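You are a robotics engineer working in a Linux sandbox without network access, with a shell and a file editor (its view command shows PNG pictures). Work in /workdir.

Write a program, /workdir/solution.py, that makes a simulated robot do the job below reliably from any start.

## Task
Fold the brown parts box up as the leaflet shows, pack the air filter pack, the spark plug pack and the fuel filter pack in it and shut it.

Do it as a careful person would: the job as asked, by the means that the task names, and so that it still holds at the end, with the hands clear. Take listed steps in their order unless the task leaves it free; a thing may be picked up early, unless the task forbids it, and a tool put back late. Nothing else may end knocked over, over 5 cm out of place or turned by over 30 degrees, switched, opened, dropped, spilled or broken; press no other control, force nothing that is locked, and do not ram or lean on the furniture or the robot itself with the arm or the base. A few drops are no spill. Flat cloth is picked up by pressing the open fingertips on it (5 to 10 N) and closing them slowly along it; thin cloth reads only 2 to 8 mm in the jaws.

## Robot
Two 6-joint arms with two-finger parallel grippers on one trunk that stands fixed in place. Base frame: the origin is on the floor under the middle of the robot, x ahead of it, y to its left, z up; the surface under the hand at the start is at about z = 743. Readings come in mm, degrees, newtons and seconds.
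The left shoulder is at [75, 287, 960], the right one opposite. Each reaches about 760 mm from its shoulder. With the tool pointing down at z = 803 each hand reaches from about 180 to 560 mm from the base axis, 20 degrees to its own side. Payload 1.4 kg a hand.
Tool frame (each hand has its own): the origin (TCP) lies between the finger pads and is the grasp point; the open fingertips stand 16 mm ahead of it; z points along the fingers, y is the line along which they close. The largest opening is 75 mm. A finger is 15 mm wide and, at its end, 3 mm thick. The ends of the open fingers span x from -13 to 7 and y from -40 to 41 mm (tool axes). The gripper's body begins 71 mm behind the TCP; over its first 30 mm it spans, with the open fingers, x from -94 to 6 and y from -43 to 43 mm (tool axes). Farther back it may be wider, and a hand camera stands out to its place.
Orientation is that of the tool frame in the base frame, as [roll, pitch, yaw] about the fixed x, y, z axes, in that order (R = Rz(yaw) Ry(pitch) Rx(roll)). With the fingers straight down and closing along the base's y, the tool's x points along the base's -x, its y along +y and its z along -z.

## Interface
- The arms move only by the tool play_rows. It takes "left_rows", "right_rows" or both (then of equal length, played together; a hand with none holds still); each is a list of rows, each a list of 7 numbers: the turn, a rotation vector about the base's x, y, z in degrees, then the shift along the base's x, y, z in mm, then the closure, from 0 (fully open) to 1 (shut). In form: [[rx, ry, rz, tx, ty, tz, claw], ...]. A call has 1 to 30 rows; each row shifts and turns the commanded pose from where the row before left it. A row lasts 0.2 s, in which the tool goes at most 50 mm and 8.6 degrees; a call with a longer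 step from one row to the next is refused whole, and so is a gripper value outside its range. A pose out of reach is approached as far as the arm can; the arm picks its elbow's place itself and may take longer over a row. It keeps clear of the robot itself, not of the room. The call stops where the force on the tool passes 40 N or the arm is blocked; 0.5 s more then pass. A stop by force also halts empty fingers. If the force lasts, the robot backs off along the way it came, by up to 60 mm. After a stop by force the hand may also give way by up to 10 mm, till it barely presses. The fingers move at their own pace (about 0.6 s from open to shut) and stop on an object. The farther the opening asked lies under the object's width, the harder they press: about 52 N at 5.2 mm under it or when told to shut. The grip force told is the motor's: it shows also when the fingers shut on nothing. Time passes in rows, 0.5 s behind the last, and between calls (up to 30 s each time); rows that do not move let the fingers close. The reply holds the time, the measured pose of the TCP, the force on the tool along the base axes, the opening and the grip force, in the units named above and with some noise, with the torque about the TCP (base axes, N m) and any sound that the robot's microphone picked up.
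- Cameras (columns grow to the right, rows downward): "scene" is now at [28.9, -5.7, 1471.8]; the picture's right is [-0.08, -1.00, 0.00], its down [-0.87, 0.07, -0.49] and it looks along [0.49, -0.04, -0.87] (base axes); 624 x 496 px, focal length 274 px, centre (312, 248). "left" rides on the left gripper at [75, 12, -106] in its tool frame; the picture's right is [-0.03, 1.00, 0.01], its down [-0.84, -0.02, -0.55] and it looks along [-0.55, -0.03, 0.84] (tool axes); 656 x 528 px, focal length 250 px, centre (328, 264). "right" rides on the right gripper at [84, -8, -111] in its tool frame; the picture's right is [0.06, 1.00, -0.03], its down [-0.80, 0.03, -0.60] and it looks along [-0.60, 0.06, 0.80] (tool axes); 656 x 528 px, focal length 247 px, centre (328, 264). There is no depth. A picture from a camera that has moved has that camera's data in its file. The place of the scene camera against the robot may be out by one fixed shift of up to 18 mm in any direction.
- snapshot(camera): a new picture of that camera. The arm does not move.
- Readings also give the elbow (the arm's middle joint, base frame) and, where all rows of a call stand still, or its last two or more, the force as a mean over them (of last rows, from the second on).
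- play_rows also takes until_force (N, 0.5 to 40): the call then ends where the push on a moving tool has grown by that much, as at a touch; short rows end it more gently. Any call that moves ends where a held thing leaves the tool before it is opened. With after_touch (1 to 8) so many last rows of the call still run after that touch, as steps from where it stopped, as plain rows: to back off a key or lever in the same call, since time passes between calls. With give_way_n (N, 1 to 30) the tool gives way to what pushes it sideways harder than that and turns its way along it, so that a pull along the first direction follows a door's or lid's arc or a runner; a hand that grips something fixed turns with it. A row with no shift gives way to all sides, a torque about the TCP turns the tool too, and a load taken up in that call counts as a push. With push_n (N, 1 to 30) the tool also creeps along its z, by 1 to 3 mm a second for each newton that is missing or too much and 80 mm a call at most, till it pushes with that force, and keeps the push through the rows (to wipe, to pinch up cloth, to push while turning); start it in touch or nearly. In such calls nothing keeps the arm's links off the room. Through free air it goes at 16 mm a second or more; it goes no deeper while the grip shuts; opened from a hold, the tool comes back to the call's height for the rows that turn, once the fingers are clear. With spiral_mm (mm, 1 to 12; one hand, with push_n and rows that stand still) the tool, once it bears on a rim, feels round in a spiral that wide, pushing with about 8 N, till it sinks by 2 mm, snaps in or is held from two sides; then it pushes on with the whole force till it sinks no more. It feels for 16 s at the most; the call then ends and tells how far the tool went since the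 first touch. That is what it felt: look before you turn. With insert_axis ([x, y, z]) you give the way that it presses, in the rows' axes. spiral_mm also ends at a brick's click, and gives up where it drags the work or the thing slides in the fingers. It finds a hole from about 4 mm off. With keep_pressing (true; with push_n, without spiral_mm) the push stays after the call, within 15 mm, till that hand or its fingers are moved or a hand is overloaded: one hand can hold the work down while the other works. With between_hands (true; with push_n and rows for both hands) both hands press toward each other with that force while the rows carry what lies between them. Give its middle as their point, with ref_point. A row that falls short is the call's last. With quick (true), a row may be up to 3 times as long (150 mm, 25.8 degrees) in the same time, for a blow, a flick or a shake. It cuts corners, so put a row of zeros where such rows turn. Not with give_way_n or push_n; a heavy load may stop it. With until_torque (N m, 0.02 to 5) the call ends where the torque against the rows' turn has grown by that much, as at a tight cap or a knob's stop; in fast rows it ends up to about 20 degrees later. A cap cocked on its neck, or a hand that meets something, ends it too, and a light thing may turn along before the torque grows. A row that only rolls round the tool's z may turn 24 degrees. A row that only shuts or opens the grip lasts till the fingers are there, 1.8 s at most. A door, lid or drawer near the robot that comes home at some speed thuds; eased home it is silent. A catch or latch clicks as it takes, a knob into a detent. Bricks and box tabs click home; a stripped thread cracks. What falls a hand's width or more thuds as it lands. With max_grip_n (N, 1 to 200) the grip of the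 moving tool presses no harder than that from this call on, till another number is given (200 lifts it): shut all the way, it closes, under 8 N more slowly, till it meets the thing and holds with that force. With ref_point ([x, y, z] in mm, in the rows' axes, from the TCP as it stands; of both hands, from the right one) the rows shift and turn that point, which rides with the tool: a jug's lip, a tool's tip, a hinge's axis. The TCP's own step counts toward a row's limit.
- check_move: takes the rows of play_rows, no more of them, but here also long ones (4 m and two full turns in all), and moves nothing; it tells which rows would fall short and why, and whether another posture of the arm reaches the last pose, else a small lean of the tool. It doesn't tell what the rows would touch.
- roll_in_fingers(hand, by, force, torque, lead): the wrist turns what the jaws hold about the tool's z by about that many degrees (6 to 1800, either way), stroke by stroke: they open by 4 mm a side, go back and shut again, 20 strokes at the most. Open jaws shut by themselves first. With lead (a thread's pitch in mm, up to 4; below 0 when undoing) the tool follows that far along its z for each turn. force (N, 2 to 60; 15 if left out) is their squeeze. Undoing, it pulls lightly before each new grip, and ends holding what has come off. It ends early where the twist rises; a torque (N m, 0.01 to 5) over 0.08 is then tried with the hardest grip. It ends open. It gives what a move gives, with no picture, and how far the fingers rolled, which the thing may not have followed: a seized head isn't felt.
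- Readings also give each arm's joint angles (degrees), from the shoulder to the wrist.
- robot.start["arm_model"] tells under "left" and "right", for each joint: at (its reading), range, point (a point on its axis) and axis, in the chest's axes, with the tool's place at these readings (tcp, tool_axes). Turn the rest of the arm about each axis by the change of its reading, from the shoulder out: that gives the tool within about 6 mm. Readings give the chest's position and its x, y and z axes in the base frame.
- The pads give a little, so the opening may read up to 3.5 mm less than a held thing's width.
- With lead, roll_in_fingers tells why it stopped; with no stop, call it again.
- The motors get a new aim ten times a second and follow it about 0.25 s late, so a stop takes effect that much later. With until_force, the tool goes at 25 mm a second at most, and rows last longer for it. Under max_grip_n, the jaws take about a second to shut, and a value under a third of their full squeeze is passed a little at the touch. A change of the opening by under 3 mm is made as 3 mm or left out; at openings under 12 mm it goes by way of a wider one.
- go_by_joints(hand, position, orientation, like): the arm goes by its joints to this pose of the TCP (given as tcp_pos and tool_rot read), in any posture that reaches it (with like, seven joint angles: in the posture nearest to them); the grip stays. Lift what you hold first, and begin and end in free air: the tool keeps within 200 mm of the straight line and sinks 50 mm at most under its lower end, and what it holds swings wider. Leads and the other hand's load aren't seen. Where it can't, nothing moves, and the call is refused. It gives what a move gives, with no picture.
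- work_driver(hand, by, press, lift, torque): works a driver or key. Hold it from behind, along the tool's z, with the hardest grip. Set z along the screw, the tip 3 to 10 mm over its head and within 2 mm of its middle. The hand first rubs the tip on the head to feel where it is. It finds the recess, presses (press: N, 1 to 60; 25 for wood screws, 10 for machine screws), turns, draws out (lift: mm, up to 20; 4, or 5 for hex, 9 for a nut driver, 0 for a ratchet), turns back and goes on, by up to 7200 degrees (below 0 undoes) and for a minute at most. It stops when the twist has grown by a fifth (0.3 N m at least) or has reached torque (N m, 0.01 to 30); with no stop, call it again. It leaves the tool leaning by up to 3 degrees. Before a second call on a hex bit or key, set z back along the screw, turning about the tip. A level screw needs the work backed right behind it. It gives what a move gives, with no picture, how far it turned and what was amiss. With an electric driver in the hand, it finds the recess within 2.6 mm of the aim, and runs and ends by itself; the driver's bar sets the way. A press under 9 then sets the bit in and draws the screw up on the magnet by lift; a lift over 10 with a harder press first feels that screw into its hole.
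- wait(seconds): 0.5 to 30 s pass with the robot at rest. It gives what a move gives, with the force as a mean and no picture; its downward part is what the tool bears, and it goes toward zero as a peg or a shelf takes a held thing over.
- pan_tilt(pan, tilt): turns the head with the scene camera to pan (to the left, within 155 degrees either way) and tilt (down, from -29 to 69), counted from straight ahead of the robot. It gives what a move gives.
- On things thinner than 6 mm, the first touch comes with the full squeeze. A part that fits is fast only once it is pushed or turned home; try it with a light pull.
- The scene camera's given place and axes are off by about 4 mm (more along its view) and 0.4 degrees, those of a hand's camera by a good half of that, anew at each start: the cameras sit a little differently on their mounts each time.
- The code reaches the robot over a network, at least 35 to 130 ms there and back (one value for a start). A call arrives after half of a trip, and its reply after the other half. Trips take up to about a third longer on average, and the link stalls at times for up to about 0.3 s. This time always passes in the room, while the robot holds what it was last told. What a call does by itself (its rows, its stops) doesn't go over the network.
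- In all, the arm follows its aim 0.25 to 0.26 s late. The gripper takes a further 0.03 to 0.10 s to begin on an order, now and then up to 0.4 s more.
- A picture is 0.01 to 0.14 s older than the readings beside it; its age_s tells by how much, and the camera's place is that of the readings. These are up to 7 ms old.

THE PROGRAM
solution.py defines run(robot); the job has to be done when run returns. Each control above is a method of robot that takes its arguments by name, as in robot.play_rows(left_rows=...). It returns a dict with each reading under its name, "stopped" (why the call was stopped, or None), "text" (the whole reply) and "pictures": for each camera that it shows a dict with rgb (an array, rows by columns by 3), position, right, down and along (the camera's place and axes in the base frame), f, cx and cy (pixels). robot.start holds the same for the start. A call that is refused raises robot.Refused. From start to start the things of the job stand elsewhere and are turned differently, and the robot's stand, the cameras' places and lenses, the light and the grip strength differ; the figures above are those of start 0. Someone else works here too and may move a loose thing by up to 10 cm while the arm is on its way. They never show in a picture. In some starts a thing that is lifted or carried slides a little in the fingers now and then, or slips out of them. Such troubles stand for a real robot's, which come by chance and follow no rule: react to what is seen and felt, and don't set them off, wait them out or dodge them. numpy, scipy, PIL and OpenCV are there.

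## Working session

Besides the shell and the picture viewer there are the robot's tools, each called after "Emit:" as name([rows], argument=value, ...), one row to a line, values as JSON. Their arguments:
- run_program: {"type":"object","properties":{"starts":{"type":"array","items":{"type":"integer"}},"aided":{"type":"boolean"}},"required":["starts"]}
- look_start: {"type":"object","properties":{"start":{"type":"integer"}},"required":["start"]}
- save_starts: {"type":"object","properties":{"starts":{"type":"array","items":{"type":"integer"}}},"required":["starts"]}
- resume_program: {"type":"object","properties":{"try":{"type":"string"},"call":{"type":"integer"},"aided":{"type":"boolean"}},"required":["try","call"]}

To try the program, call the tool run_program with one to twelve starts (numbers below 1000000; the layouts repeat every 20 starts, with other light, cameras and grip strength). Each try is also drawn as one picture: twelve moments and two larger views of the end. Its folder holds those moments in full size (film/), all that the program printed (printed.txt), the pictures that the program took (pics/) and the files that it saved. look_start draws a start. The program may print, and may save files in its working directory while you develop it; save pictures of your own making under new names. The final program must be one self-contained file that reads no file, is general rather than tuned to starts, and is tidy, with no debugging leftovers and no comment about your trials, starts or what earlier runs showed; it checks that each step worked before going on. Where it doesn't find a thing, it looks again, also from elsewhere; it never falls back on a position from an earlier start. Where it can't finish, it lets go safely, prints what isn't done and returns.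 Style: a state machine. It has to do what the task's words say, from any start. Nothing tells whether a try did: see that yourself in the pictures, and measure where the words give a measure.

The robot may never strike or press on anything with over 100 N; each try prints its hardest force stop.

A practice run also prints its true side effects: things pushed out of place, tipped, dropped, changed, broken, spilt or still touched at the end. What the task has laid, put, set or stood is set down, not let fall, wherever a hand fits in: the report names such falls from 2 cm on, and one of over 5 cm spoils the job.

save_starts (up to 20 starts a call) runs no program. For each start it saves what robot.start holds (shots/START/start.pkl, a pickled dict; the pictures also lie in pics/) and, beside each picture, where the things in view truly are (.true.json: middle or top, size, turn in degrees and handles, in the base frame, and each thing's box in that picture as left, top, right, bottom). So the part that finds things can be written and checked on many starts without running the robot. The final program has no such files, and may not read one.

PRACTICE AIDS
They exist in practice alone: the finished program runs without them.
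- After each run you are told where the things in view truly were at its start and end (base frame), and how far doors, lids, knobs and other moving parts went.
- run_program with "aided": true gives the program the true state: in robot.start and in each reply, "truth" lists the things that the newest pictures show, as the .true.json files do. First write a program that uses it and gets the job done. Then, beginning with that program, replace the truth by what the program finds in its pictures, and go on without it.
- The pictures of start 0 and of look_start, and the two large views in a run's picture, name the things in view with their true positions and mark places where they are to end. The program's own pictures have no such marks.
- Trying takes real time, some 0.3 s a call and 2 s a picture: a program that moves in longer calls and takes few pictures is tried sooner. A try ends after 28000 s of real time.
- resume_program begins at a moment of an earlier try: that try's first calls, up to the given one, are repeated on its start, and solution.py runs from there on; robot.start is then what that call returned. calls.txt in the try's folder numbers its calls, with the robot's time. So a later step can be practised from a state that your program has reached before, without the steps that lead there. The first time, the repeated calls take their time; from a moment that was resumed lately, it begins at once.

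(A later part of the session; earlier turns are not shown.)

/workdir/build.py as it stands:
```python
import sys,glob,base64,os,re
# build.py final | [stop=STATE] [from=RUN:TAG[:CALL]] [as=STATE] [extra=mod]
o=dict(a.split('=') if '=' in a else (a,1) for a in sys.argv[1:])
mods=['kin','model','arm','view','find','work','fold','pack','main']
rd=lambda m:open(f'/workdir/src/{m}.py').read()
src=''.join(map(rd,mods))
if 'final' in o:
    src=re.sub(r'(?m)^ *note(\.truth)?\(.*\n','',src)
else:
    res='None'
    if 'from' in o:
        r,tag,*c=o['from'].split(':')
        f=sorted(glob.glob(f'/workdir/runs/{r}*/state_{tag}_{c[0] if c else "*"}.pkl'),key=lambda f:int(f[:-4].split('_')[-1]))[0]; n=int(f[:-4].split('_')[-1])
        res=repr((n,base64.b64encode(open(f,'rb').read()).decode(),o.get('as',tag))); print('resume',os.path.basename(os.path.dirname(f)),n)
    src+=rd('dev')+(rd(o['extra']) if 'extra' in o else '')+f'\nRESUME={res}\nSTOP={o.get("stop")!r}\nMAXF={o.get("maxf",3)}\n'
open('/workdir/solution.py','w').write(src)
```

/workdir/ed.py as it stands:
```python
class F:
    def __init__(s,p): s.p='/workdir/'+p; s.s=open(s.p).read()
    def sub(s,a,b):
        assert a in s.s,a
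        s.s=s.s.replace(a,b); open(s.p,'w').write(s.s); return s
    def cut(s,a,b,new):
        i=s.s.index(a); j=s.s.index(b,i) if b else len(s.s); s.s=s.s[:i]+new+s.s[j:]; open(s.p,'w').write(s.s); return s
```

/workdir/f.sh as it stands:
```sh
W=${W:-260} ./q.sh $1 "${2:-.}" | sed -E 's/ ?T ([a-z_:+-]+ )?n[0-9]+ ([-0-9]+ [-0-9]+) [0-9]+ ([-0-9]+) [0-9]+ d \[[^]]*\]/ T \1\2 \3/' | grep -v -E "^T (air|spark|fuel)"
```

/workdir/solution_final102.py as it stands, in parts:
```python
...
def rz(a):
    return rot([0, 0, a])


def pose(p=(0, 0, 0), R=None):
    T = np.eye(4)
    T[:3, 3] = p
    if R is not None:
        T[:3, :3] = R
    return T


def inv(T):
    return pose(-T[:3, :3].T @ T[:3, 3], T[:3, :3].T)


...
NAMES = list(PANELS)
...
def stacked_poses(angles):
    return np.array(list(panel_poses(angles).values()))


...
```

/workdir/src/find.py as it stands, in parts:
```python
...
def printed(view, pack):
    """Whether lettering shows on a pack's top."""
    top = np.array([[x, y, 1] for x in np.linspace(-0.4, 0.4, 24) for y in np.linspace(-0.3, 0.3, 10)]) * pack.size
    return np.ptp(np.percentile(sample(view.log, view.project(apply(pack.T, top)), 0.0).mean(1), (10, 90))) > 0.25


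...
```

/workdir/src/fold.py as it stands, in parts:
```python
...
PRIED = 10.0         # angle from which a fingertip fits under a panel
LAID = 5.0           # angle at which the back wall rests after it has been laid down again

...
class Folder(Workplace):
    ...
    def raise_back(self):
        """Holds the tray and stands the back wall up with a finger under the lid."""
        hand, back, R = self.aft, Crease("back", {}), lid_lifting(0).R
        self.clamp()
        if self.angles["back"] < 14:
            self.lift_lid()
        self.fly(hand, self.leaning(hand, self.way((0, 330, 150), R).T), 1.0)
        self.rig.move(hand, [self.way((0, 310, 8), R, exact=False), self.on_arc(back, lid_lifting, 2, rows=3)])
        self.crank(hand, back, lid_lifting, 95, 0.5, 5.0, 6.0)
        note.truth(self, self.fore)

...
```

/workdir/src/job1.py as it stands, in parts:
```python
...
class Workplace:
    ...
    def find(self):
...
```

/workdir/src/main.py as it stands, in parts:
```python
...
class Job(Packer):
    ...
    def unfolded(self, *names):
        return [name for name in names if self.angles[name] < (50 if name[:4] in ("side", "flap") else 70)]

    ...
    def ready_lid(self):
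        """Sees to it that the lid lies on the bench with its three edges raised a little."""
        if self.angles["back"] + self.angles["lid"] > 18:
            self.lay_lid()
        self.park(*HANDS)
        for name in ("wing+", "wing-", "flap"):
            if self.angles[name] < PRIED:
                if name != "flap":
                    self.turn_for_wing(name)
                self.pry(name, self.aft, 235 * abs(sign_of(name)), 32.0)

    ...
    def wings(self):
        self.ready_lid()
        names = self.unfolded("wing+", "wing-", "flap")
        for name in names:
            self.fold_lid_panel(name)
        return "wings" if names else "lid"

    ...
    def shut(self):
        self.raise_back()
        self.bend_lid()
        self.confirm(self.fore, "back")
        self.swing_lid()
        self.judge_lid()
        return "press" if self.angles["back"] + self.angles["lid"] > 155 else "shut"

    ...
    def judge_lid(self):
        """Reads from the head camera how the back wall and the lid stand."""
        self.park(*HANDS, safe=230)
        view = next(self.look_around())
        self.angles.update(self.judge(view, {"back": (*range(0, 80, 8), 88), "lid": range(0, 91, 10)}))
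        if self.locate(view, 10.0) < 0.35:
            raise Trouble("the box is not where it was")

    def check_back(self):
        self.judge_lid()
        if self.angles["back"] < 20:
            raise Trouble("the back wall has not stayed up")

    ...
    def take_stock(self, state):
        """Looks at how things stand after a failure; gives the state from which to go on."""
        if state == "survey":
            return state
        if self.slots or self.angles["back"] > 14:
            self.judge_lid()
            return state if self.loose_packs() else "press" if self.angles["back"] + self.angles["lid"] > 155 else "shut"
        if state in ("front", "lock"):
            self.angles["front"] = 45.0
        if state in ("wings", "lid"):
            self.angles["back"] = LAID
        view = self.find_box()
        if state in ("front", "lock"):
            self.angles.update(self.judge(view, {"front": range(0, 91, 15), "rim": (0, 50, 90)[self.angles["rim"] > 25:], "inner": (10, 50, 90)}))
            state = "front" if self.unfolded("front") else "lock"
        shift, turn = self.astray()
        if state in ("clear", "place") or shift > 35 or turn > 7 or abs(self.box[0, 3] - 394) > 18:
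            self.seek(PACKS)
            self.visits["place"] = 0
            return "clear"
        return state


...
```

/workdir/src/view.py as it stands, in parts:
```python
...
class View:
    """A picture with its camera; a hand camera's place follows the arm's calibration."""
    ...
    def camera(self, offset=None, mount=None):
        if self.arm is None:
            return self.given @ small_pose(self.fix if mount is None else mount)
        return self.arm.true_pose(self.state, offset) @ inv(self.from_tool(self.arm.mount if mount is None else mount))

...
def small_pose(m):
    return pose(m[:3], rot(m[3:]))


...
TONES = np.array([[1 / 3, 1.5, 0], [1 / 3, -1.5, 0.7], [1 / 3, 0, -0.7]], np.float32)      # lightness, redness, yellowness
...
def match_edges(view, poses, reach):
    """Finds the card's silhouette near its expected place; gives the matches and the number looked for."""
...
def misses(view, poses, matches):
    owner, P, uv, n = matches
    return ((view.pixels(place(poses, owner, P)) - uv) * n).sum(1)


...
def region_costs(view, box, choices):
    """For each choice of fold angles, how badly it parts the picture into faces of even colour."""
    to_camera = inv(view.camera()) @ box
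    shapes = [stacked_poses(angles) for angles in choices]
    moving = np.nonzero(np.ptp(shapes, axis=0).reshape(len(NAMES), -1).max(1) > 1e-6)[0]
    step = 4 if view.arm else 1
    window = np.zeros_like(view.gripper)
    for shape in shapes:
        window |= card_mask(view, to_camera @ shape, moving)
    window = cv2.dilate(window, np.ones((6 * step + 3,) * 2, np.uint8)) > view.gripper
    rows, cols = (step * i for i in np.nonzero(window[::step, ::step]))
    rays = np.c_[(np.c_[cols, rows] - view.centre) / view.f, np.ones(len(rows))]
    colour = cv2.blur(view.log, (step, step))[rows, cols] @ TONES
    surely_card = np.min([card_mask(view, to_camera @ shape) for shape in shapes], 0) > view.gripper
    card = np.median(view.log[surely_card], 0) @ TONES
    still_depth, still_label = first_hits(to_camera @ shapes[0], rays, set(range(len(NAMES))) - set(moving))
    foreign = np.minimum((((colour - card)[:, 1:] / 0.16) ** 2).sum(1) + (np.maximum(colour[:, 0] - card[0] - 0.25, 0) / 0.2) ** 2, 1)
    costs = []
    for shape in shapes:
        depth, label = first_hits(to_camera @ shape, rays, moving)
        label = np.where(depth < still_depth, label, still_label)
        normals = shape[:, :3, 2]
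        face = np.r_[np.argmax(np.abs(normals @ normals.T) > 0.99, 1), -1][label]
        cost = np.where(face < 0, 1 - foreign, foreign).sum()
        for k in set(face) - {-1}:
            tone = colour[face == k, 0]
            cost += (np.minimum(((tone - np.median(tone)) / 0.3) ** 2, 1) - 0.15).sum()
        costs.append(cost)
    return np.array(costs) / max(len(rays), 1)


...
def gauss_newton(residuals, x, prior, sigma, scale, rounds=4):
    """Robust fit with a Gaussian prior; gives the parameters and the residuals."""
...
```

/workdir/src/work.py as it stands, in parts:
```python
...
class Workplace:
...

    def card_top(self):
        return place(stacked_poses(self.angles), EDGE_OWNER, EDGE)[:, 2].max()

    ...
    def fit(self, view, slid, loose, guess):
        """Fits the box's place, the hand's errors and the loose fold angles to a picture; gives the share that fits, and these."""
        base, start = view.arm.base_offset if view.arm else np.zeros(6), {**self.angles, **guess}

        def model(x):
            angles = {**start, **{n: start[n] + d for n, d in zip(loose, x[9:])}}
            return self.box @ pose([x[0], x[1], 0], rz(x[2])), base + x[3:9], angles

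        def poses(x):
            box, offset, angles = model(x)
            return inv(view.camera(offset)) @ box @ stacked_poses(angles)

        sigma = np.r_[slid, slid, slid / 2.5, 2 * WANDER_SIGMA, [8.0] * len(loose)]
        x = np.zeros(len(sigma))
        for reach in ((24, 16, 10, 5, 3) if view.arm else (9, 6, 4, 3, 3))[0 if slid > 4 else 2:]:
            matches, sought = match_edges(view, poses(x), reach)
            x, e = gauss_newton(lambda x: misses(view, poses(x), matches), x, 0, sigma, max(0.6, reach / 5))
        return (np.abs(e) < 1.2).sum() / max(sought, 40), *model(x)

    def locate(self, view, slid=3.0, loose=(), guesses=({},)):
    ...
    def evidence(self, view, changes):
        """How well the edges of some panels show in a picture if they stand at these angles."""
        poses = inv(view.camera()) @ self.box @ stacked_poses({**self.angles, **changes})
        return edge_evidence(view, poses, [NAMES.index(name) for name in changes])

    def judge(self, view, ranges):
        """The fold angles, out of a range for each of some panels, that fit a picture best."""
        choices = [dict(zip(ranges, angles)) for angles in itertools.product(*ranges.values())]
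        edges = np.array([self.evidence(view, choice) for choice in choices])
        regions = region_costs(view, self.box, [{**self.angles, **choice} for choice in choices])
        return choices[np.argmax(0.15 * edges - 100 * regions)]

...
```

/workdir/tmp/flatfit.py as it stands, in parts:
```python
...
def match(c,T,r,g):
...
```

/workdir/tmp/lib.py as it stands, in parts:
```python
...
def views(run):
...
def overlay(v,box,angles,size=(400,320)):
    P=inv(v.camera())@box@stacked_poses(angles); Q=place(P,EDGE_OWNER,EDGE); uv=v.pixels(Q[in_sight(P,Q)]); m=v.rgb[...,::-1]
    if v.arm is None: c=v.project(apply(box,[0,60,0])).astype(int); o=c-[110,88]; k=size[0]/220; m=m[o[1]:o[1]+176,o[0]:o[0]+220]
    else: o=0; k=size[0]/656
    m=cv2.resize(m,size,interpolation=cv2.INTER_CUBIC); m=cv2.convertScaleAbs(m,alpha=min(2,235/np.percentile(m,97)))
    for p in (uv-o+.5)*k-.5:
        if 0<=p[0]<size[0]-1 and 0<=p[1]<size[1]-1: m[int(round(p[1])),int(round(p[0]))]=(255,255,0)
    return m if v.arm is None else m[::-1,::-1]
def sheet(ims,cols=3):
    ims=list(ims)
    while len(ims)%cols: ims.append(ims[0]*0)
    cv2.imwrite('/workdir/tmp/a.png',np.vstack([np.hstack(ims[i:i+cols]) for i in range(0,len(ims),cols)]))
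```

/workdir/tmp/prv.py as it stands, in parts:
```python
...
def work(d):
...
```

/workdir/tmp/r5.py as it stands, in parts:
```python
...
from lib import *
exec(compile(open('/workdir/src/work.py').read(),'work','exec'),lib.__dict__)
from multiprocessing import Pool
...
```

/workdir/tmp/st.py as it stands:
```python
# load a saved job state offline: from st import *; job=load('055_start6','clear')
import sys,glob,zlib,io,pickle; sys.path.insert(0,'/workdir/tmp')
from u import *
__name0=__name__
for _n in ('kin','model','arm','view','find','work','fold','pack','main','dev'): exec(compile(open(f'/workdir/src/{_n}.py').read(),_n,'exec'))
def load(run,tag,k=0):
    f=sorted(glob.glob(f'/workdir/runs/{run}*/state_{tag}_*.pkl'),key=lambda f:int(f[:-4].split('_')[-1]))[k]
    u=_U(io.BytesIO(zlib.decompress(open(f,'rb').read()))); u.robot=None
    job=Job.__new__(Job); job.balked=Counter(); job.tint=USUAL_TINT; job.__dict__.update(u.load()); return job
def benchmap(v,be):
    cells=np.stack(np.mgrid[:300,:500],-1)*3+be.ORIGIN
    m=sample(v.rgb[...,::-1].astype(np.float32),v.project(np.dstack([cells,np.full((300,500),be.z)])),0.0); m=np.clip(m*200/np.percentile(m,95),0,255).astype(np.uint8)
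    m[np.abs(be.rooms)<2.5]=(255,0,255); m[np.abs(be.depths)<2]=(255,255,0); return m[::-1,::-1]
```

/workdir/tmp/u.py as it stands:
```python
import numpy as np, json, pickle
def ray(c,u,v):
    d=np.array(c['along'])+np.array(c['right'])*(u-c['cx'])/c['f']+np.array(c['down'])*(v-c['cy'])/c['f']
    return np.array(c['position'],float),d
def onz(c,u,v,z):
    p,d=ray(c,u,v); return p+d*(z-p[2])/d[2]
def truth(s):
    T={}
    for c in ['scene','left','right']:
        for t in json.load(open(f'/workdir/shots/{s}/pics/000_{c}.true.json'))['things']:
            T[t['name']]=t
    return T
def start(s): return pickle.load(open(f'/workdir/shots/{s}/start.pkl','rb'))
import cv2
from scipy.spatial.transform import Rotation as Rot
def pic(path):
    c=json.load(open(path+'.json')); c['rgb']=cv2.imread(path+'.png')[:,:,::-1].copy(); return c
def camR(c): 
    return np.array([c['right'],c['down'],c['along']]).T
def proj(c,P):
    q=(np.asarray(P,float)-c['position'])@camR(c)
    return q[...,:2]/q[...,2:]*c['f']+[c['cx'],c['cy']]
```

```bash
cd /workdir && cat > tmp/j2.py <<'E'
import sys; sys.path.insert(0,'/workdir/tmp')
from st import *
import time
D=pickle.load(open('tmp/lidset.pkl','rb'))
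job=load('107_start102','shut')
def mk(o):
    d,n,rgb,g,r,tint,npk=o
    v=View.__new__(View); v.rgb=cv2.imdecode(rgb,1); v.log=np.log(v.rgb.astype(np.float32)+6); v.f=r['f']; v.centre=r['centre']; v.arm=None; v.name='scene'; v.camera=lambda *a,C=r['C']:C; v.gripper=cv2.imdecode(g,0); v.slope=v.bench=None; v.tint=tint
    return v
out=[]
for i,o in enumerate(D):
    r=o[4]; t=r['true']
    if t['lid']>70 and i%7: continue
    if t['back']>88 and t['lid']<5: continue
    v=mk(o); job.box=r['box']; job.angles=dict(r['angles'])
    ch=[dict(back=b,lid=l) for b in (*range(0,80,8),88) for l in range(0,91,10)]
    t0=time.time()
    e1=np.array([job.evidence(v,c) for c in ch])
    e2=np.array([job.evidence(v,{**{k:job.angles[k] for k in ('wing+','wing-','flap')},**c}) for c in ch])
    rg=region_costs(v,job.box,[{**job.angles,**c} for c in ch])
    A=np.array([[c['back'],c['lid']] for c in ch]); near=(abs(A.sum(1)-t['back']-t['lid'])<22)
    out.append((o[0],t['back'],t['lid'],o[6],e1,e2,rg,A))
    def m(s): return '%s %5.1f'%(A[s.argmax()],s[near].max()-s[~near].max())
    print(o[0],round(t['back']),round(t['lid']),o[6],'|',m(.15*e1-100*rg),'|',m(-100*rg),'|',m(.15*e1),'|',m(.15*e2),'|',m(.15*e2-100*rg))
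pickle.dump(out,open('tmp/j2.pkl','wb'))
E
timeout 570 python3 tmp/j2.py
```

```text
075_start30 87 82 3 | [88 80]  12.7 | [88 90]   7.4 | [88 80]   5.5 | [88 80]  10.9 | [88 80]  18.1
076_start34 88 94 3 | [88 90]   8.7 | [88 90]   4.9 | [88 90]   3.8 | [88 90]   5.2 | [88 90]  10.1
076_start40 49 46 3 | [64 30]   9.4 | [64 30]   4.4 | [64 30]   5.0 | [64 30]   8.5 | [64 30]  13.1
076_start40 51 56 3 | [88 20]   7.8 | [88 20]   4.1 | [88 20]   3.7 | [88 20]   7.7 | [88 20]  11.9
079_start41 87 83 3 | [88 80]  14.2 | [88 80]   7.7 | [88 80]   6.5 | [88 80]  11.0 | [88 80]  18.7
079_start49 88 94 3 | [88 90]   8.0 | [88 90]   3.9 | [88 90]   4.1 | [88 90]   5.9 | [88 90]   9.7
082_start62 87 82 3 | [88 90]  12.6 | [88 90]   6.4 | [88 90]   4.6 | [88 70]   9.8 | [88 90]  16.8
082_start66 88 94 3 | [88 90]   7.4 | [88 90]   4.0 | [88 90]   3.4 | [88 90]   4.8 | [88 90]   8.8
082_start70 87 83 3 | [88 80]   8.4 | [88 80]   4.8 | [88 80]   3.6 | [88 80]   6.9 | [88 80]  11.7
083_start72 88 95 3 | [88 90]   8.1 | [88 90]   4.2 | [88 90]   3.9 | [88 90]   6.0 | [88 90]  10.2
083_start76 87 82 3 | [88 80]  13.6 | [88 80]   8.0 | [88 80]   5.6 | [88 80]   9.5 | [88 80]  17.5
083_start81 88 94 3 | [88 90]   6.0 | [88 90]   3.4 | [88 90]   2.7 | [88 90]   3.3 | [88 90]   6.7
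087_start84 87 82 3 | [88 80]  11.8 | [88 80]   5.8 | [88 80]   6.0 | [88 80]  10.9 | [88 80]  16.7
087_start87 88 94 3 | [88 90]   8.4 | [88 90]   3.8 | [88 90]   4.6 | [88 90]   6.9 | [88 90]  10.6
087_start91 87 82 3 | [88 90]  14.3 | [88 90]   9.1 | [88 80]   5.2 | [88 90]   9.0 | [88 90]  18.1
087_start97 88 94 3 | [88 90]   7.9 | [88 90]   3.6 | [88 90]   4.3 | [88 90]   6.1 | [88 90]   9.7
094_start101 87 82 3 | [88 80]  14.1 | [88 80]   7.5 | [88 80]   6.6 | [88 80]  12.0 | [88 80]  19.4
094_start51 88 95 3 | [88 90]   6.3 | [88 90]   4.2 | [88 90]   2.1 | [88 90]   2.4 | [88 90]   6.6
094_start57 87 83 3 | [88 80]  15.7 | [88 80]   8.6 | [88 80]   7.1 | [88 80]  12.1 | [88 80]  20.7
095_start59 88 94 3 | [88 90]   8.4 | [88 90]   4.7 | [88 90]   3.8 | [88 90]   5.3 | [88 90]   9.9
106_start120 33 0 0 | [24 10]  14.0 | [24 10]   6.6 | [24 10]   2.2 | [24 10]   5.4 | [24 10]  25.4
106_start120 33 0 1 | [32 10]  12.6 | [16 30]   3.1 | [32  0]   5.1 | [32  0]   8.0 | [32  0]  17.3
106_start120 33 0 2 | [32 10]   7.7 | [16 30]   2.3 | [32  0]   4.7 | [32  0]   7.6 | [32 10]   9.2
106_start120 33 0 3 | [32 10]   2.2 | [88 90]  -0.4 | [32  0]   4.1 | [32  0]   6.9 | [32  0]   4.5
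106_start120 88 95 3 | [88 90]   9.8 | [88 90]   5.1 | [88 90]   4.7 | [88 90]   6.7 | [88 90]  11.8
107_start102 33 0 0 | [24 10]  12.4 | [24 10]   6.8 | [24 10]   2.8 | [32  0]   4.6 | [24 10]  19.2
107_start102 33 0 1 | [24 10]  13.0 | [24 10]   6.8 | [24 10]   2.7 | [32  0]   3.8 | [32  0]  20.2
107_start102 33 0 2 | [24 10]   5.1 | [16 20]   2.5 | [24 10]   2.7 | [32  0]   3.2 | [24 10]   5.3
107_start102 33 0 3 | [88 90]  -3.3 | [88 90]  -4.4 | [24 10]   1.1 | [32  0]   1.5 | [88 90]  -3.4
107_start106 31 0 0 | [16 20]  15.6 | [16 20]   8.9 | [24 10]   3.3 | [24 10]   9.2 | [16 20]  25.8
107_start106 31 0 1 | [16 20]  13.2 | [ 8 30]   5.9 | [16 20]   3.5 | [24 10]   9.3 | [24 10]  20.1
107_start106 31 0 2 | [16 20]   2.4 | [88 90]  -0.9 | [16 20]   3.4 | [24 10]   9.3 | [24 10]   8.4
107_start106 31 0 3 | [88 90]  -4.8 | [88 90]  -6.9 | [32  0]   2.1 | [24 10]   7.5 | [24 10]   0.5
107_start108 36 0 0 | [32 10]  12.7 | [32 10]   5.2 | [32 10]   3.2 | [32  0]   8.9 | [32 10]  21.4
107_start108 33 0 0 | [24 10]  12.4 | [16 20]   5.7 | [24 10]   3.2 | [32  0]   9.7 | [32  0]  26.6
107_start108 33 0 1 | [32  0]   8.0 | [24 10]   3.6 | [32  0]   3.8 | [32  0]  10.9 | [32  0]  15.1
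107_start108 33 0 2 | [32  0]  10.5 | [24 10]   4.9 | [32  0]   3.8 | [32  0]  10.6 | [32  0]  17.2
107_start108 33 0 3 | [88 90]  -4.2 | [88 90]  -7.4 | [32  0]   3.7 | [32  0]   9.7 | [32  0]   1.8
107_start109 35 0 0 | [32 10]  14.1 | [32 10]   5.6 | [32 10]   2.2 | [32 10]   9.0 | [32 10]  26.9
107_start109 30 0 0 | [32  0]  16.3 | [24 10]   8.1 | [32  0]   2.7 | [32  0]   7.4 | [32  0]  27.2
107_start109 30 0 1 | [24 10]  13.6 | [16 20]   6.6 | [32  0]   1.7 | [32  0]   6.1 | [24 10]  19.0
107_start109 30 0 2 | [24 10]   1.4 | [88 90]  -0.2 | [24 10]   1.7 | [24 10]   6.1 | [24 10]   5.8
107_start109 30 0 3 | [88 90]  -9.3 | [88 90] -10.0 | [24 10]   1.0 | [24 10]   5.1 | [88 90]  -5.2
107_start113 35 0 0 | [32 10]  11.8 | [ 8 30]   5.1 | [32 10]   2.0 | [32 10]   3.8 | [32 10]  19.2
107_start113 30 0 0 | [24 10]  11.8 | [24 10]   5.3 | [32  0]   3.3 | [32  0]   2.9 | [24 10]  18.3
107_start113 30 0 1 | [88 90] -15.7 | [88 90] -15.8 | [24 10]   2.1 | [24 10]   2.2 | [88 90] -14.9
107_start113 30 0 2 | [24 10]  12.6 | [16 20]   7.1 | [32  0]   3.1 | [24 10]   3.4 | [24 10]  13.7
107_start113 30 0 3 | [88 90]  -7.0 | [88 90]  -9.3 | [32  0]   2.7 | [16 20]   3.6 | [88 90]  -5.7
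107_start115 35 1 0 | [32 10]  14.1 | [32 10]   6.7 | [32 10]   1.5 | [32 10]   7.2 | [32 10]  24.9
107_start115 32 1 0 | [16 20]  13.4 | [16 20]   6.6 | [24 10]   3.4 | [24 10]   8.4 | [24 10]  26.0
107_start115 32 1 1 | [16 20]  10.9 | [ 0 40]   4.8 | [24 10]   3.5 | [24 10]   8.4 | [24 10]  22.8
107_start115 32 1 2 | [88 90]  -1.2 | [88 90]  -4.4 | [24 10]   4.1 | [24 10]   9.1 | [24 10]   3.8
107_start118 34 1 0 | [32  0]  11.5 | [24 20]   5.3 | [32  0]   1.1 | [32  0]   6.7 | [32  0]  21.7
107_start118 30 1 0 | [24 10]  12.0 | [16 20]   6.0 | [24 10]   3.3 | [32  0]   8.8 | [24 10]  23.5
107_start118 30 1 1 | [24 10]  11.4 | [ 8 30]   5.8 | [24 10]   2.6 | [32  0]   8.5 | [24 10]  21.7
107_start118 30 1 2 | [24 10]  11.2 | [ 8 30]   5.8 | [24 10]   2.5 | [24 10]   8.4 | [24 10]  21.3
107_start118 30 1 3 | [24 10]   7.4 | [ 0 40]   4.5 | [24 10]   1.9 | [24 10]   6.6 | [24 10]  12.0
107_start118 88 94 3 | [88 90]   6.3 | [88 90]   3.6 | [88 90]   2.7 | [88 90]   3.0 | [88 90]   6.6
107_start203 35 0 0 | [32 10]  11.0 | [24 10]   5.6 | [88 90]  -0.3 | [32  0]   4.0 | [32  0]  18.9
107_start203 30 0 0 | [24 10]  14.0 | [24  0]   8.1 | [24 10]   2.5 | [24 10]   4.1 | [24 10]  21.3
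107_start203 30 0 1 | [16 20]  12.9 | [16 20]   7.2 | [16 20]   2.0 | [16 20]   3.7 | [16 20]  20.2
107_start203 30 0 2 | [24  0]  15.4 | [24  0]   9.0 | [24 10]   2.1 | [24  0]   3.7 | [24  0]  17.1
```

```bash
cd /workdir && python3 - <<'E'
from ed import F
F('src/view.py').sub('''        cost = np.where(face < 0, 1 - foreign, foreign).sum()
''','''        cost = np.where(face < 0, 1 - foreign, foreign)[label != NAMES.index("floor")].sum()
''').sub('''    card = np.median(view.log[surely_card], 0) @ TONES
''','''    card = np.diag(np.percentile(view.log[surely_card] @ TONES, (70, 50, 50), axis=0))
''').sub('''how badly it parts the picture into faces of even colour."""''','''how badly it parts the picture into faces of even colour; things may lie on the floor."""''')
F('src/find.py').sub("(10, 90))) > 0.25","(10, 90))) > 0.3")
E
timeout 570 python3 tmp/j2.py | awk -F'|' '{print $1 "|" $3 "|" $6}' | paste - - 
```

```text
075_start30 87 82 3 | [88 90]   6.8 | [88 80]  17.5	076_start34 88 94 3 | [88 90]   4.9 | [88 90]  10.1
076_start40 49 46 3 | [72 20]  14.3 | [64 30]  28.0	076_start40 51 56 3 | [88 20]  15.6 | [88 20]  24.1
079_start41 87 83 3 | [88 80]   5.9 | [88 80]  18.0	079_start49 88 94 3 | [88 90]   3.8 | [88 90]   9.7
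082_start62 87 82 3 | [88 90]   5.5 | [88 90]  15.5	082_start66 88 94 3 | [88 90]   4.0 | [88 90]   8.8
082_start70 87 83 3 | [88 80]   4.5 | [88 80]  11.4	083_start72 88 95 3 | [88 90]   4.1 | [88 90]  10.2
083_start76 87 82 3 | [88 80]   7.2 | [88 80]  16.7	083_start81 88 94 3 | [88 90]   3.3 | [88 90]   6.7
087_start84 87 82 3 | [88 80]   4.3 | [88 80]  16.0	087_start87 88 94 3 | [88 90]   3.7 | [88 90]  10.6
087_start91 87 82 3 | [88 90]   8.3 | [88 90]  17.3	087_start97 88 94 3 | [88 90]   3.6 | [88 90]   9.6
094_start101 87 82 3 | [88 80]   6.5 | [88 80]  18.9	094_start51 88 95 3 | [88 90]   3.7 | [88 90]   6.5
094_start57 87 83 3 | [88 80]   8.4 | [88 80]  20.4	095_start59 88 94 3 | [88 90]   4.5 | [88 90]   9.8
106_start120 33 0 0 | [24 10]   4.9 | [24 10]  23.6	106_start120 33 0 1 | [ 8 30]   4.3 | [32  0]  24.8
106_start120 33 0 2 | [ 8 30]   4.0 | [32  0]  22.7	106_start120 33 0 3 | [16 20]   4.2 | [32  0]  23.0
106_start120 88 95 3 | [88 90]   4.4 | [88 90]  11.8	107_start102 33 0 0 | [24 10]   7.2 | [24 10]  19.6
107_start102 33 0 1 | [24 10]   7.3 | [32  0]  20.5	107_start102 33 0 2 | [24 10]   7.1 | [24 10]  20.1
107_start102 33 0 3 | [24 10]   7.5 | [32  0]  21.5	107_start106 31 0 0 | [16 20]   9.3 | [16 20]  26.5
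107_start106 31 0 1 | [24 10]   8.5 | [24 10]  26.6	107_start106 31 0 2 | [24 10]   8.6 | [24 10]  29.6
107_start106 31 0 3 | [24 10]   9.1 | [24 10]  30.2	107_start108 36 0 0 | [32 10]   5.6 | [32 10]  21.8
107_start108 33 0 0 | [24 10]   6.2 | [32  0]  27.1	107_start108 33 0 1 | [16 20]   5.8 | [32  0]  27.1
107_start108 33 0 2 | [24 10]   5.9 | [32  0]  26.0	107_start108 33 0 3 | [24 10]   6.1 | [32  0]  27.0
107_start109 35 0 0 | [32 10]   5.8 | [32 10]  27.2	107_start109 30 0 0 | [24 10]   8.6 | [32  0]  28.2
107_start109 30 0 1 | [16 20]   8.6 | [24 10]  25.7	107_start109 30 0 2 | [16 20]   7.6 | [24 10]  27.5
107_start109 30 0 3 | [16 20]   8.2 | [24 10]  26.0	107_start113 35 0 0 | [ 8 30]   4.4 | [32 10]  18.5
107_start113 30 0 0 | [24 10]   4.9 | [24 10]  17.9	107_start113 30 0 1 | [16 20]   4.8 | [16 20]  14.7
107_start113 30 0 2 | [24 10]   6.7 | [24 10]  19.3	107_start113 30 0 3 | [16 20]   6.0 | [16 20]  15.8
107_start115 35 1 0 | [32 10]   6.1 | [32 10]  24.3	107_start115 32 1 0 | [16 20]   6.6 | [24 10]  26.1
107_start115 32 1 1 | [16 20]   5.5 | [24 10]  25.3	107_start115 32 1 2 | [ 0 40]   4.6 | [24 10]  26.1
107_start118 34 1 0 | [32 10]   5.4 | [32  0]  21.8	107_start118 30 1 0 | [16 20]   6.2 | [24 10]  23.6
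107_start118 30 1 1 | [ 8 30]   6.4 | [24 10]  21.7	107_start118 30 1 2 | [ 8 30]   6.2 | [24 10]  21.6
107_start118 30 1 3 | [16 20]   6.5 | [24 10]  22.0	107_start118 88 94 3 | [88 90]   3.5 | [88 90]   6.5
107_start203 35 0 0 | [24 10]   5.6 | [32  0]  19.0	107_start203 30 0 0 | [24  0]   8.5 | [24 10]  21.7
107_start203 30 0 1 | [24  0]   8.5 | [16 20]  20.0	107_start203 30 0 2 | [24  0]   9.8 | [24  0]  23.0
```

```bash
cd /workdir && python3 - <<'E'
from ed import F
F('src/view.py').sub('''[label != NAMES.index("floor")].sum()''','''[(label != NAMES.index("floor")) | (foreign < 1)].sum()''')
F('src/work.py').sub('''    def card_top(self):
''','''    def lid_turn(self):
        """How far round the lid has come: 0 on the bench, 180 when shut."""
        return self.angles["back"] + self.angles["lid"]

    def card_top(self):
''')
F('src/fold.py').sub('''        if self.angles["back"] < 14:
''','''        if self.lid_turn() < LIFTED:
''').sub('''LAID = 5.0  ''','''LIFTED = 17.0        # angle from which a finger fits under the lid
LID_EDGES = ("wing+", "wing-", "flap")
LAID = 5.0  ''')
m=F('src/main.py')
m.sub('self.angles["back"] + self.angles["lid"] > 18','self.lid_turn() > LIFTED').sub('self.angles["back"] + self.angles["lid"]','self.lid_turn()')
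m.sub('for name in ("wing+", "wing-", "flap"):','for name in LID_EDGES:').sub('self.unfolded("wing+", "wing-", "flap")','self.unfolded(*LID_EDGES)')
m.sub('''        self.angles.update(self.judge(view, {"back": (*range(0, 80, 8), 88), "lid": range(0, 91, 10)}))
''','''        edges = {name: [self.angles[name]] for name in LID_EDGES}
        self.angles.update(self.judge(view, {"back": (*range(0, 80, 8), 88), "lid": range(0, 91, 10), **edges}))
''').sub('''        if self.angles["back"] < 20:
''','''        if self.lid_turn() < 23 or self.angles["back"] < 10:
''').sub('if self.slots or self.angles["back"] > 14:','if self.slots or self.lid_turn() > LIFTED:')
E
timeout 570 python3 tmp/j2.py | awk -F'|' '{print $6}' | awk '{print $NF}' | sort -n | head -3;  W=200 ./f.sh 107_start109 | sed -n '/== shut/,$p' | cut -c1-200;  W=200 ./f.sh 107_start113 | sed -n '/== press/,$p' | cut -c1-200
```

```text
6.5
6.5
6.7
== shut call 774 t 1057.0
 locate right 0.44 [1 2.7] {}
 locate right 0.4 [-2.2 1.7] {}
 wall 8.6
 7/0/1 12/0/2 16/0/1 21/0/1 25/0/1 29/0/1 33/0/1 37/0/0 41/0/-0 45/0/-0 49/0/-1 53/0/-2 57/0/-2 61/0/-2 66/0/0 70/0/-0 74/0/-1 78/0/-1 83/0/-1 87/0/-1 91/0/-1 95/0/-1
 T 403 -103 3 back=90 inner=94 lid=7
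 14/2/4 19/1/2 24/1/2 29/1/7 33/1/10 35/1/18 35/1/19 35/2/20 35/2/20 35/3/21 35/3/20 35/4/20 35/5/21 35/5/21 35/6/21 36/6/21
 T 403 -103 3 lid=33
 T bend_lid 403 -103 3 back=48 lid=16
 locate right 0.49 [-0.1 -1.2] {'back': 52, 'lid': 88}
 locate right 0.66 [-2.6 -0.8] {'back': 43, 'lid': 86}
 confirm back 23.9 0.7
 T 403 -103 3 back=90 lid=56
 lag [0.1 15 -0.6]
 T 401 -103 3 back=85 lid=72 flap=109 bear+=89
 lag [0.5 5.1 -8.4]
 T 401 -102 3 lid=81 flap=112
 T 400 -115 3 flap=93
 T swing_lid 400 -115 3
 locate scene 0.66 [-0.5 -10.1] {}
 T judge_lid 400 -115 3
 T end 400 -115 3
== press call 858 t 1153.7
 locate left 0.9 [-0.5 0.9] {'lid': 83}
 T inspect 400 -115 3
 locate right 0.88 [-1.5 -2.3] {}
 press [-2.8 -60 50.5]
 T press_down:right 400 -115 3 back=88 lid=93 flap=86
 locate left 0.88 [0.1 0.1] {'lid': 68}
 T inspect 400 -115 3
!! Trouble press 878 the lid does not stay down
 T clear 400 -115 3
 locate scene 0.93 [2.9 3.8] {}
 T judge_lid 400 -115 3
== press call 882 t 1188.7
 locate left 0.89 [-3.1 -3.8] {'lid': 92}
 T inspect 400 -115 3
 locate right 0.83 [2.6 -0.5] {}
 press [-3.8 -60.9 48 ]
 T press_down:right 400 -115 3
 locate left 0.89 [-0.7 -5.8] {'lid': 89}
 T inspect 400 -115 3
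 T end 400 -115 3
FINAL done fear-=90 bear-=90 side-=90 wing-=93 rim=85 back=88 front=90 inner=94 lid=95 flap=85 wing+=90 bear+=89 side+=90 fear+=90
== press call 836 t 1150.8
 locate left 0.89 [1 1.4] {'lid': 83}
 T inspect 400 -81 -2
 locate right 0.9 [2.8 -2.7] {}
 press [0.1 -59.4 48.9]
 T press_down:right 400 -81 -2 lid=94 back=88 flap=85
 locate left 0.82 [-2.9 2.8] {'lid': 68}
 T inspect 400 -81 -2
!! Trouble press 856 the lid does not stay down
 T clear 400 -81 -2
 locate scene 0.7 [-0.1 -0.4] {}
 T judge_lid 400 -81 -2
== press call 860 t 1186.0
 locate left 0.83 [-0.1 -0.7] {'lid': 89}
 T inspect 400 -81 -2
 locate right 0.75 [3.2 -2.1] {}
 press [0.9 -60.7 48.2]
 T press_down:right 400 -81 -2
 locate left 0.83 [-2.3 2.6] {'lid': 92}
 T inspect 400 -81 -2
 T end 400 -81 -2
FINAL done lid=95 fear-=90 wing-=92 back=88 flap=85 side-=90 wing+=91 bear-=90 bear+=89 front=90 rim=86 inner=93 fear+=90 side+=90
```

```bash
cd /workdir && cat > tmp/i1.py <<'E'
import sys; sys.path.insert(0,'/workdir/tmp')
import lib, os
from st import *
job=load('107_start102','shut')
def fit(v,box,angles,guess):
    start={**angles,**guess}; C=v.camera()
    def poses(x): return small_pose(np.r_[0,0,0,x[4:7]])@inv(C)@box@pose([x[0],x[1],x[7]],rz(x[2]))@stacked_poses({**start,'lid':start['lid']+x[3]})
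    sigma=np.array([10,10,4,8,.5,.5,.5,2]); x=np.zeros(8)
    for reach in (24,16,10,5,3):
        m,sought=match_edges(v,poses(x),reach)
        x,e=gauss_newton(lambda x:misses(v,poses(x),m),x,0,sigma,max(.6,reach/5))
    return (abs(e)<1.2).sum(),sought,start['lid']+x[3]
ims=[]
for d in sorted(os.listdir('runs')):
    if int(d[:3])<94 or not os.path.exists(f'runs/{d}/views.pkl'): continue
    R=pickle.load(open(f'runs/{d}/views.pkl','rb'))
    idx=[i-1 for i,r in enumerate(R) if r['tag']=='inspect']
    if not idx: continue
    try:
      for i,v in enumerate(lib.views(d)):
        if i in idx:
            r=v.r; f=[fit(v,r['box'],r['angles'],dict(back=87.,lid=l)) for l in (68.,80.,91.)]
            print(d,round(r['true']['lid']),*['%d/%d=%.2f@%.0f'%(a,b,a/b,l) for a,b,l in f])
            if d in('107_start109',) and len(ims)<4: ims+=[lib.overlay(v,R[i+1]['box'],{**R[i+1]['angles'],'lid':l},(660,528)) for l in (68,r['true']['lid'])]
    except AssertionError: pass
lib.sheet(ims,2)
E
timeout 570 python3 tmp/i1.py
```

```text
094_start100 82 238/268=0.89@82 238/268=0.89@82 238/269=0.88@82
094_start100 95 253/340=0.74@90 154/285=0.54@88 200/231=0.87@91
094_start101 82 234/265=0.88@82 232/265=0.88@82 233/265=0.88@82
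094_start101 94 276/332=0.83@92 233/281=0.83@92 240/340=0.71@91
094_start103 83 231/268=0.86@83 231/267=0.87@83 230/265=0.87@83
094_start103 95 120/253=0.47@78 268/340=0.79@91 176/224=0.79@91
094_start50 83 232/263=0.88@83 232/262=0.89@83 232/262=0.89@83
094_start50 95 184/223=0.83@68 193/230=0.84@91 188/225=0.84@92
094_start51 82 236/266=0.89@83 236/266=0.89@83 236/266=0.89@83
094_start51 95 219/285=0.77@91 291/326=0.89@92 199/225=0.88@91
094_start52 82 233/262=0.89@81 233/262=0.89@81 234/263=0.89@81
094_start52 95 216/238=0.91@91 217/238=0.91@90 216/236=0.92@91
094_start54 82 215/239=0.90@82 215/239=0.90@82 214/239=0.90@82
094_start54 94 105/240=0.44@70 258/314=0.82@92 215/263=0.82@92
094_start55 82 242/271=0.89@82 243/271=0.90@82 243/271=0.90@82
094_start55 94 148/248=0.60@58 132/272=0.49@79 200/234=0.85@92
094_start57 83 243/269=0.90@83 244/269=0.91@83 244/269=0.91@83
094_start57 95 199/232=0.86@68 199/231=0.86@80 199/231=0.86@91
094_start82 80 237/264=0.90@80 237/264=0.90@80 237/264=0.90@80
094_start82 93 216/232=0.93@68 256/292=0.88@89 285/341=0.84@92
094_start98 83 242/271=0.89@83 241/271=0.89@83 241/273=0.88@83
094_start98 94 285/351=0.81@92 193/233=0.83@80 189/232=0.81@91
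095_start59 83 241/273=0.88@83 241/273=0.88@83 242/273=0.89@83
095_start59 94 113/252=0.45@72 183/232=0.79@80 202/233=0.87@91
106_start120 82 228/265=0.86@82 228/264=0.86@82 229/263=0.87@82
106_start120 95 185/223=0.83@68 202/244=0.83@92 185/223=0.83@91
107_start102 0 102/247=0.41@67 188/320=0.59@91 195/305=0.64@92
107_start102 0 86/255=0.34@69 244/329=0.74@91 170/322=0.53@92
107_start106 0 150/246=0.61@92 166/268=0.62@92 150/243=0.62@92
107_start106 0 77/250=0.31@70 179/273=0.66@92 156/225=0.69@92
107_start108 82 239/270=0.89@82 240/269=0.89@82 239/270=0.89@82
107_start108 94 186/233=0.80@68 273/339=0.81@92 282/333=0.85@92
107_start109 82 238/268=0.89@82 238/268=0.89@82 238/269=0.88@83
107_start109 93 207/234=0.88@69 206/233=0.88@81 208/234=0.89@91
107_start109 93 213/238=0.89@89 214/240=0.89@90 214/239=0.90@90
107_start109 95 258/289=0.89@89 209/238=0.88@92 209/237=0.88@92
107_start113 83 235/265=0.89@83 236/266=0.89@83 236/266=0.89@83
107_start113 94 260/312=0.83@92 190/233=0.82@80 203/234=0.87@92
107_start113 94 200/224=0.89@85 204/225=0.91@91 203/224=0.91@90
107_start113 95 197/224=0.88@73 199/224=0.89@91 199/224=0.89@92
107_start118 82 225/254=0.89@82 225/254=0.89@82 225/254=0.89@82
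107_start118 94 227/248=0.92@91 223/248=0.90@91 221/246=0.90@92
```

View /workdir/tmp/a.png

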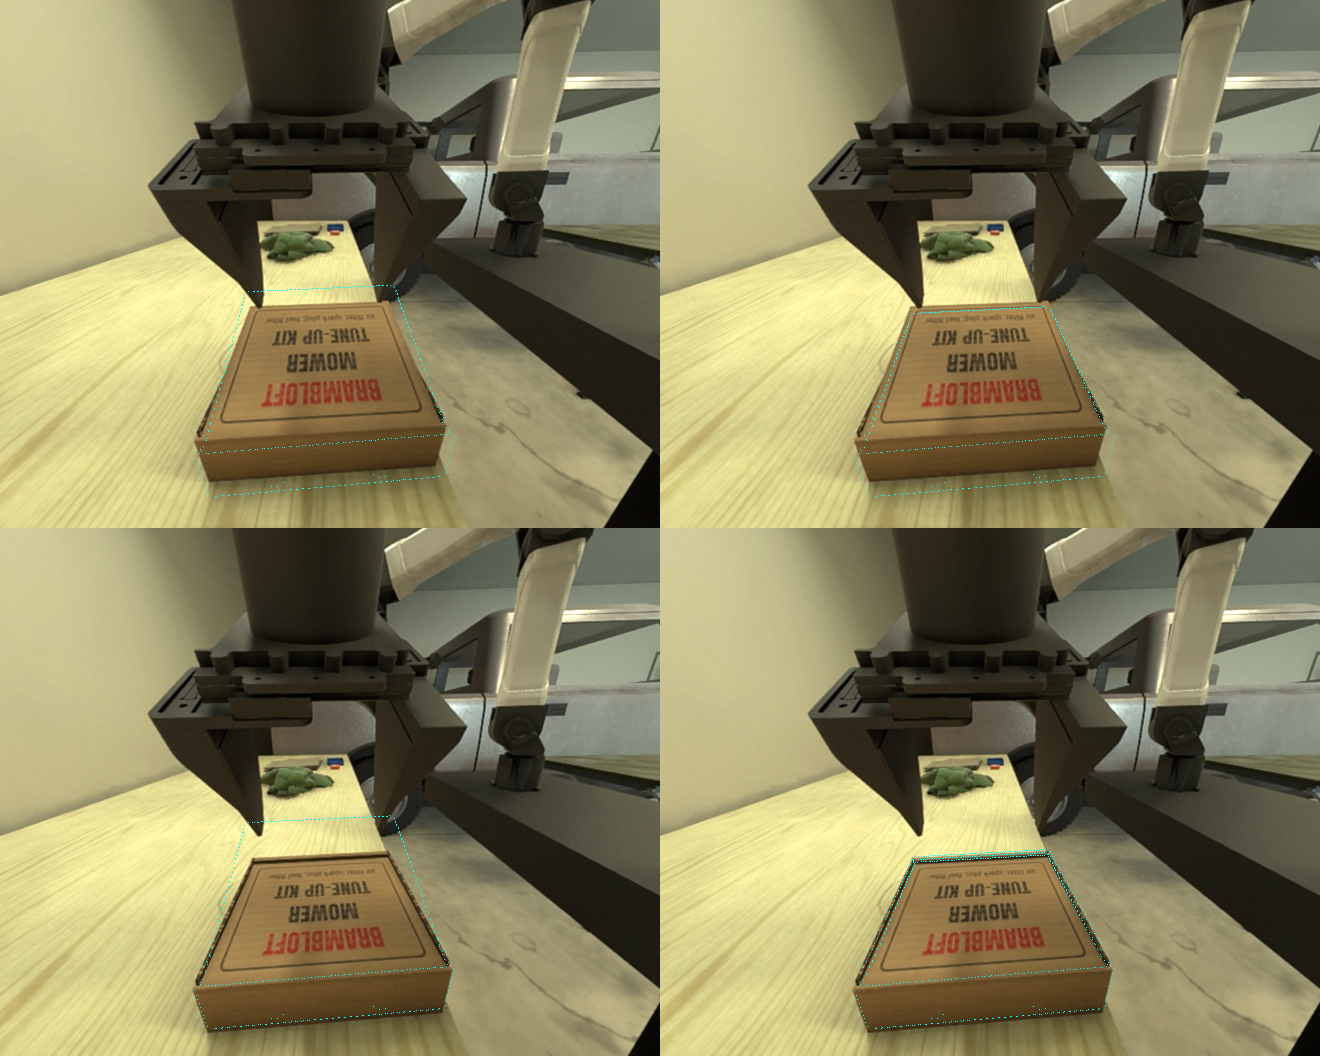

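```bash
cd /workdir && python3 - <<'E'
from ed import F
F('src/work.py').sub('''            matches, sought = match_edges(view, poses(x), reach)
            x, e = gauss_newton(lambda x: misses(view, poses(x), matches), x, 0, sigma, max(0.6, reach / 5))
        return (np.abs(e) < 1.2).sum() / max(sought, 40), *model(x)
''','''            matches, _ = match_edges(view, poses(x), reach)
            x, _ = gauss_newton(lambda x: misses(view, poses(x), matches), x, 0, sigma, max(0.6, reach / 5))
        matches, sought = match_edges(view, poses(x), 3)
        return (np.abs(misses(view, poses(x), matches)) < 1.2).sum() / max(sought, 40), *model(x)
''')
E
python3 build.py maxf=5
```

```text
(no output)
```

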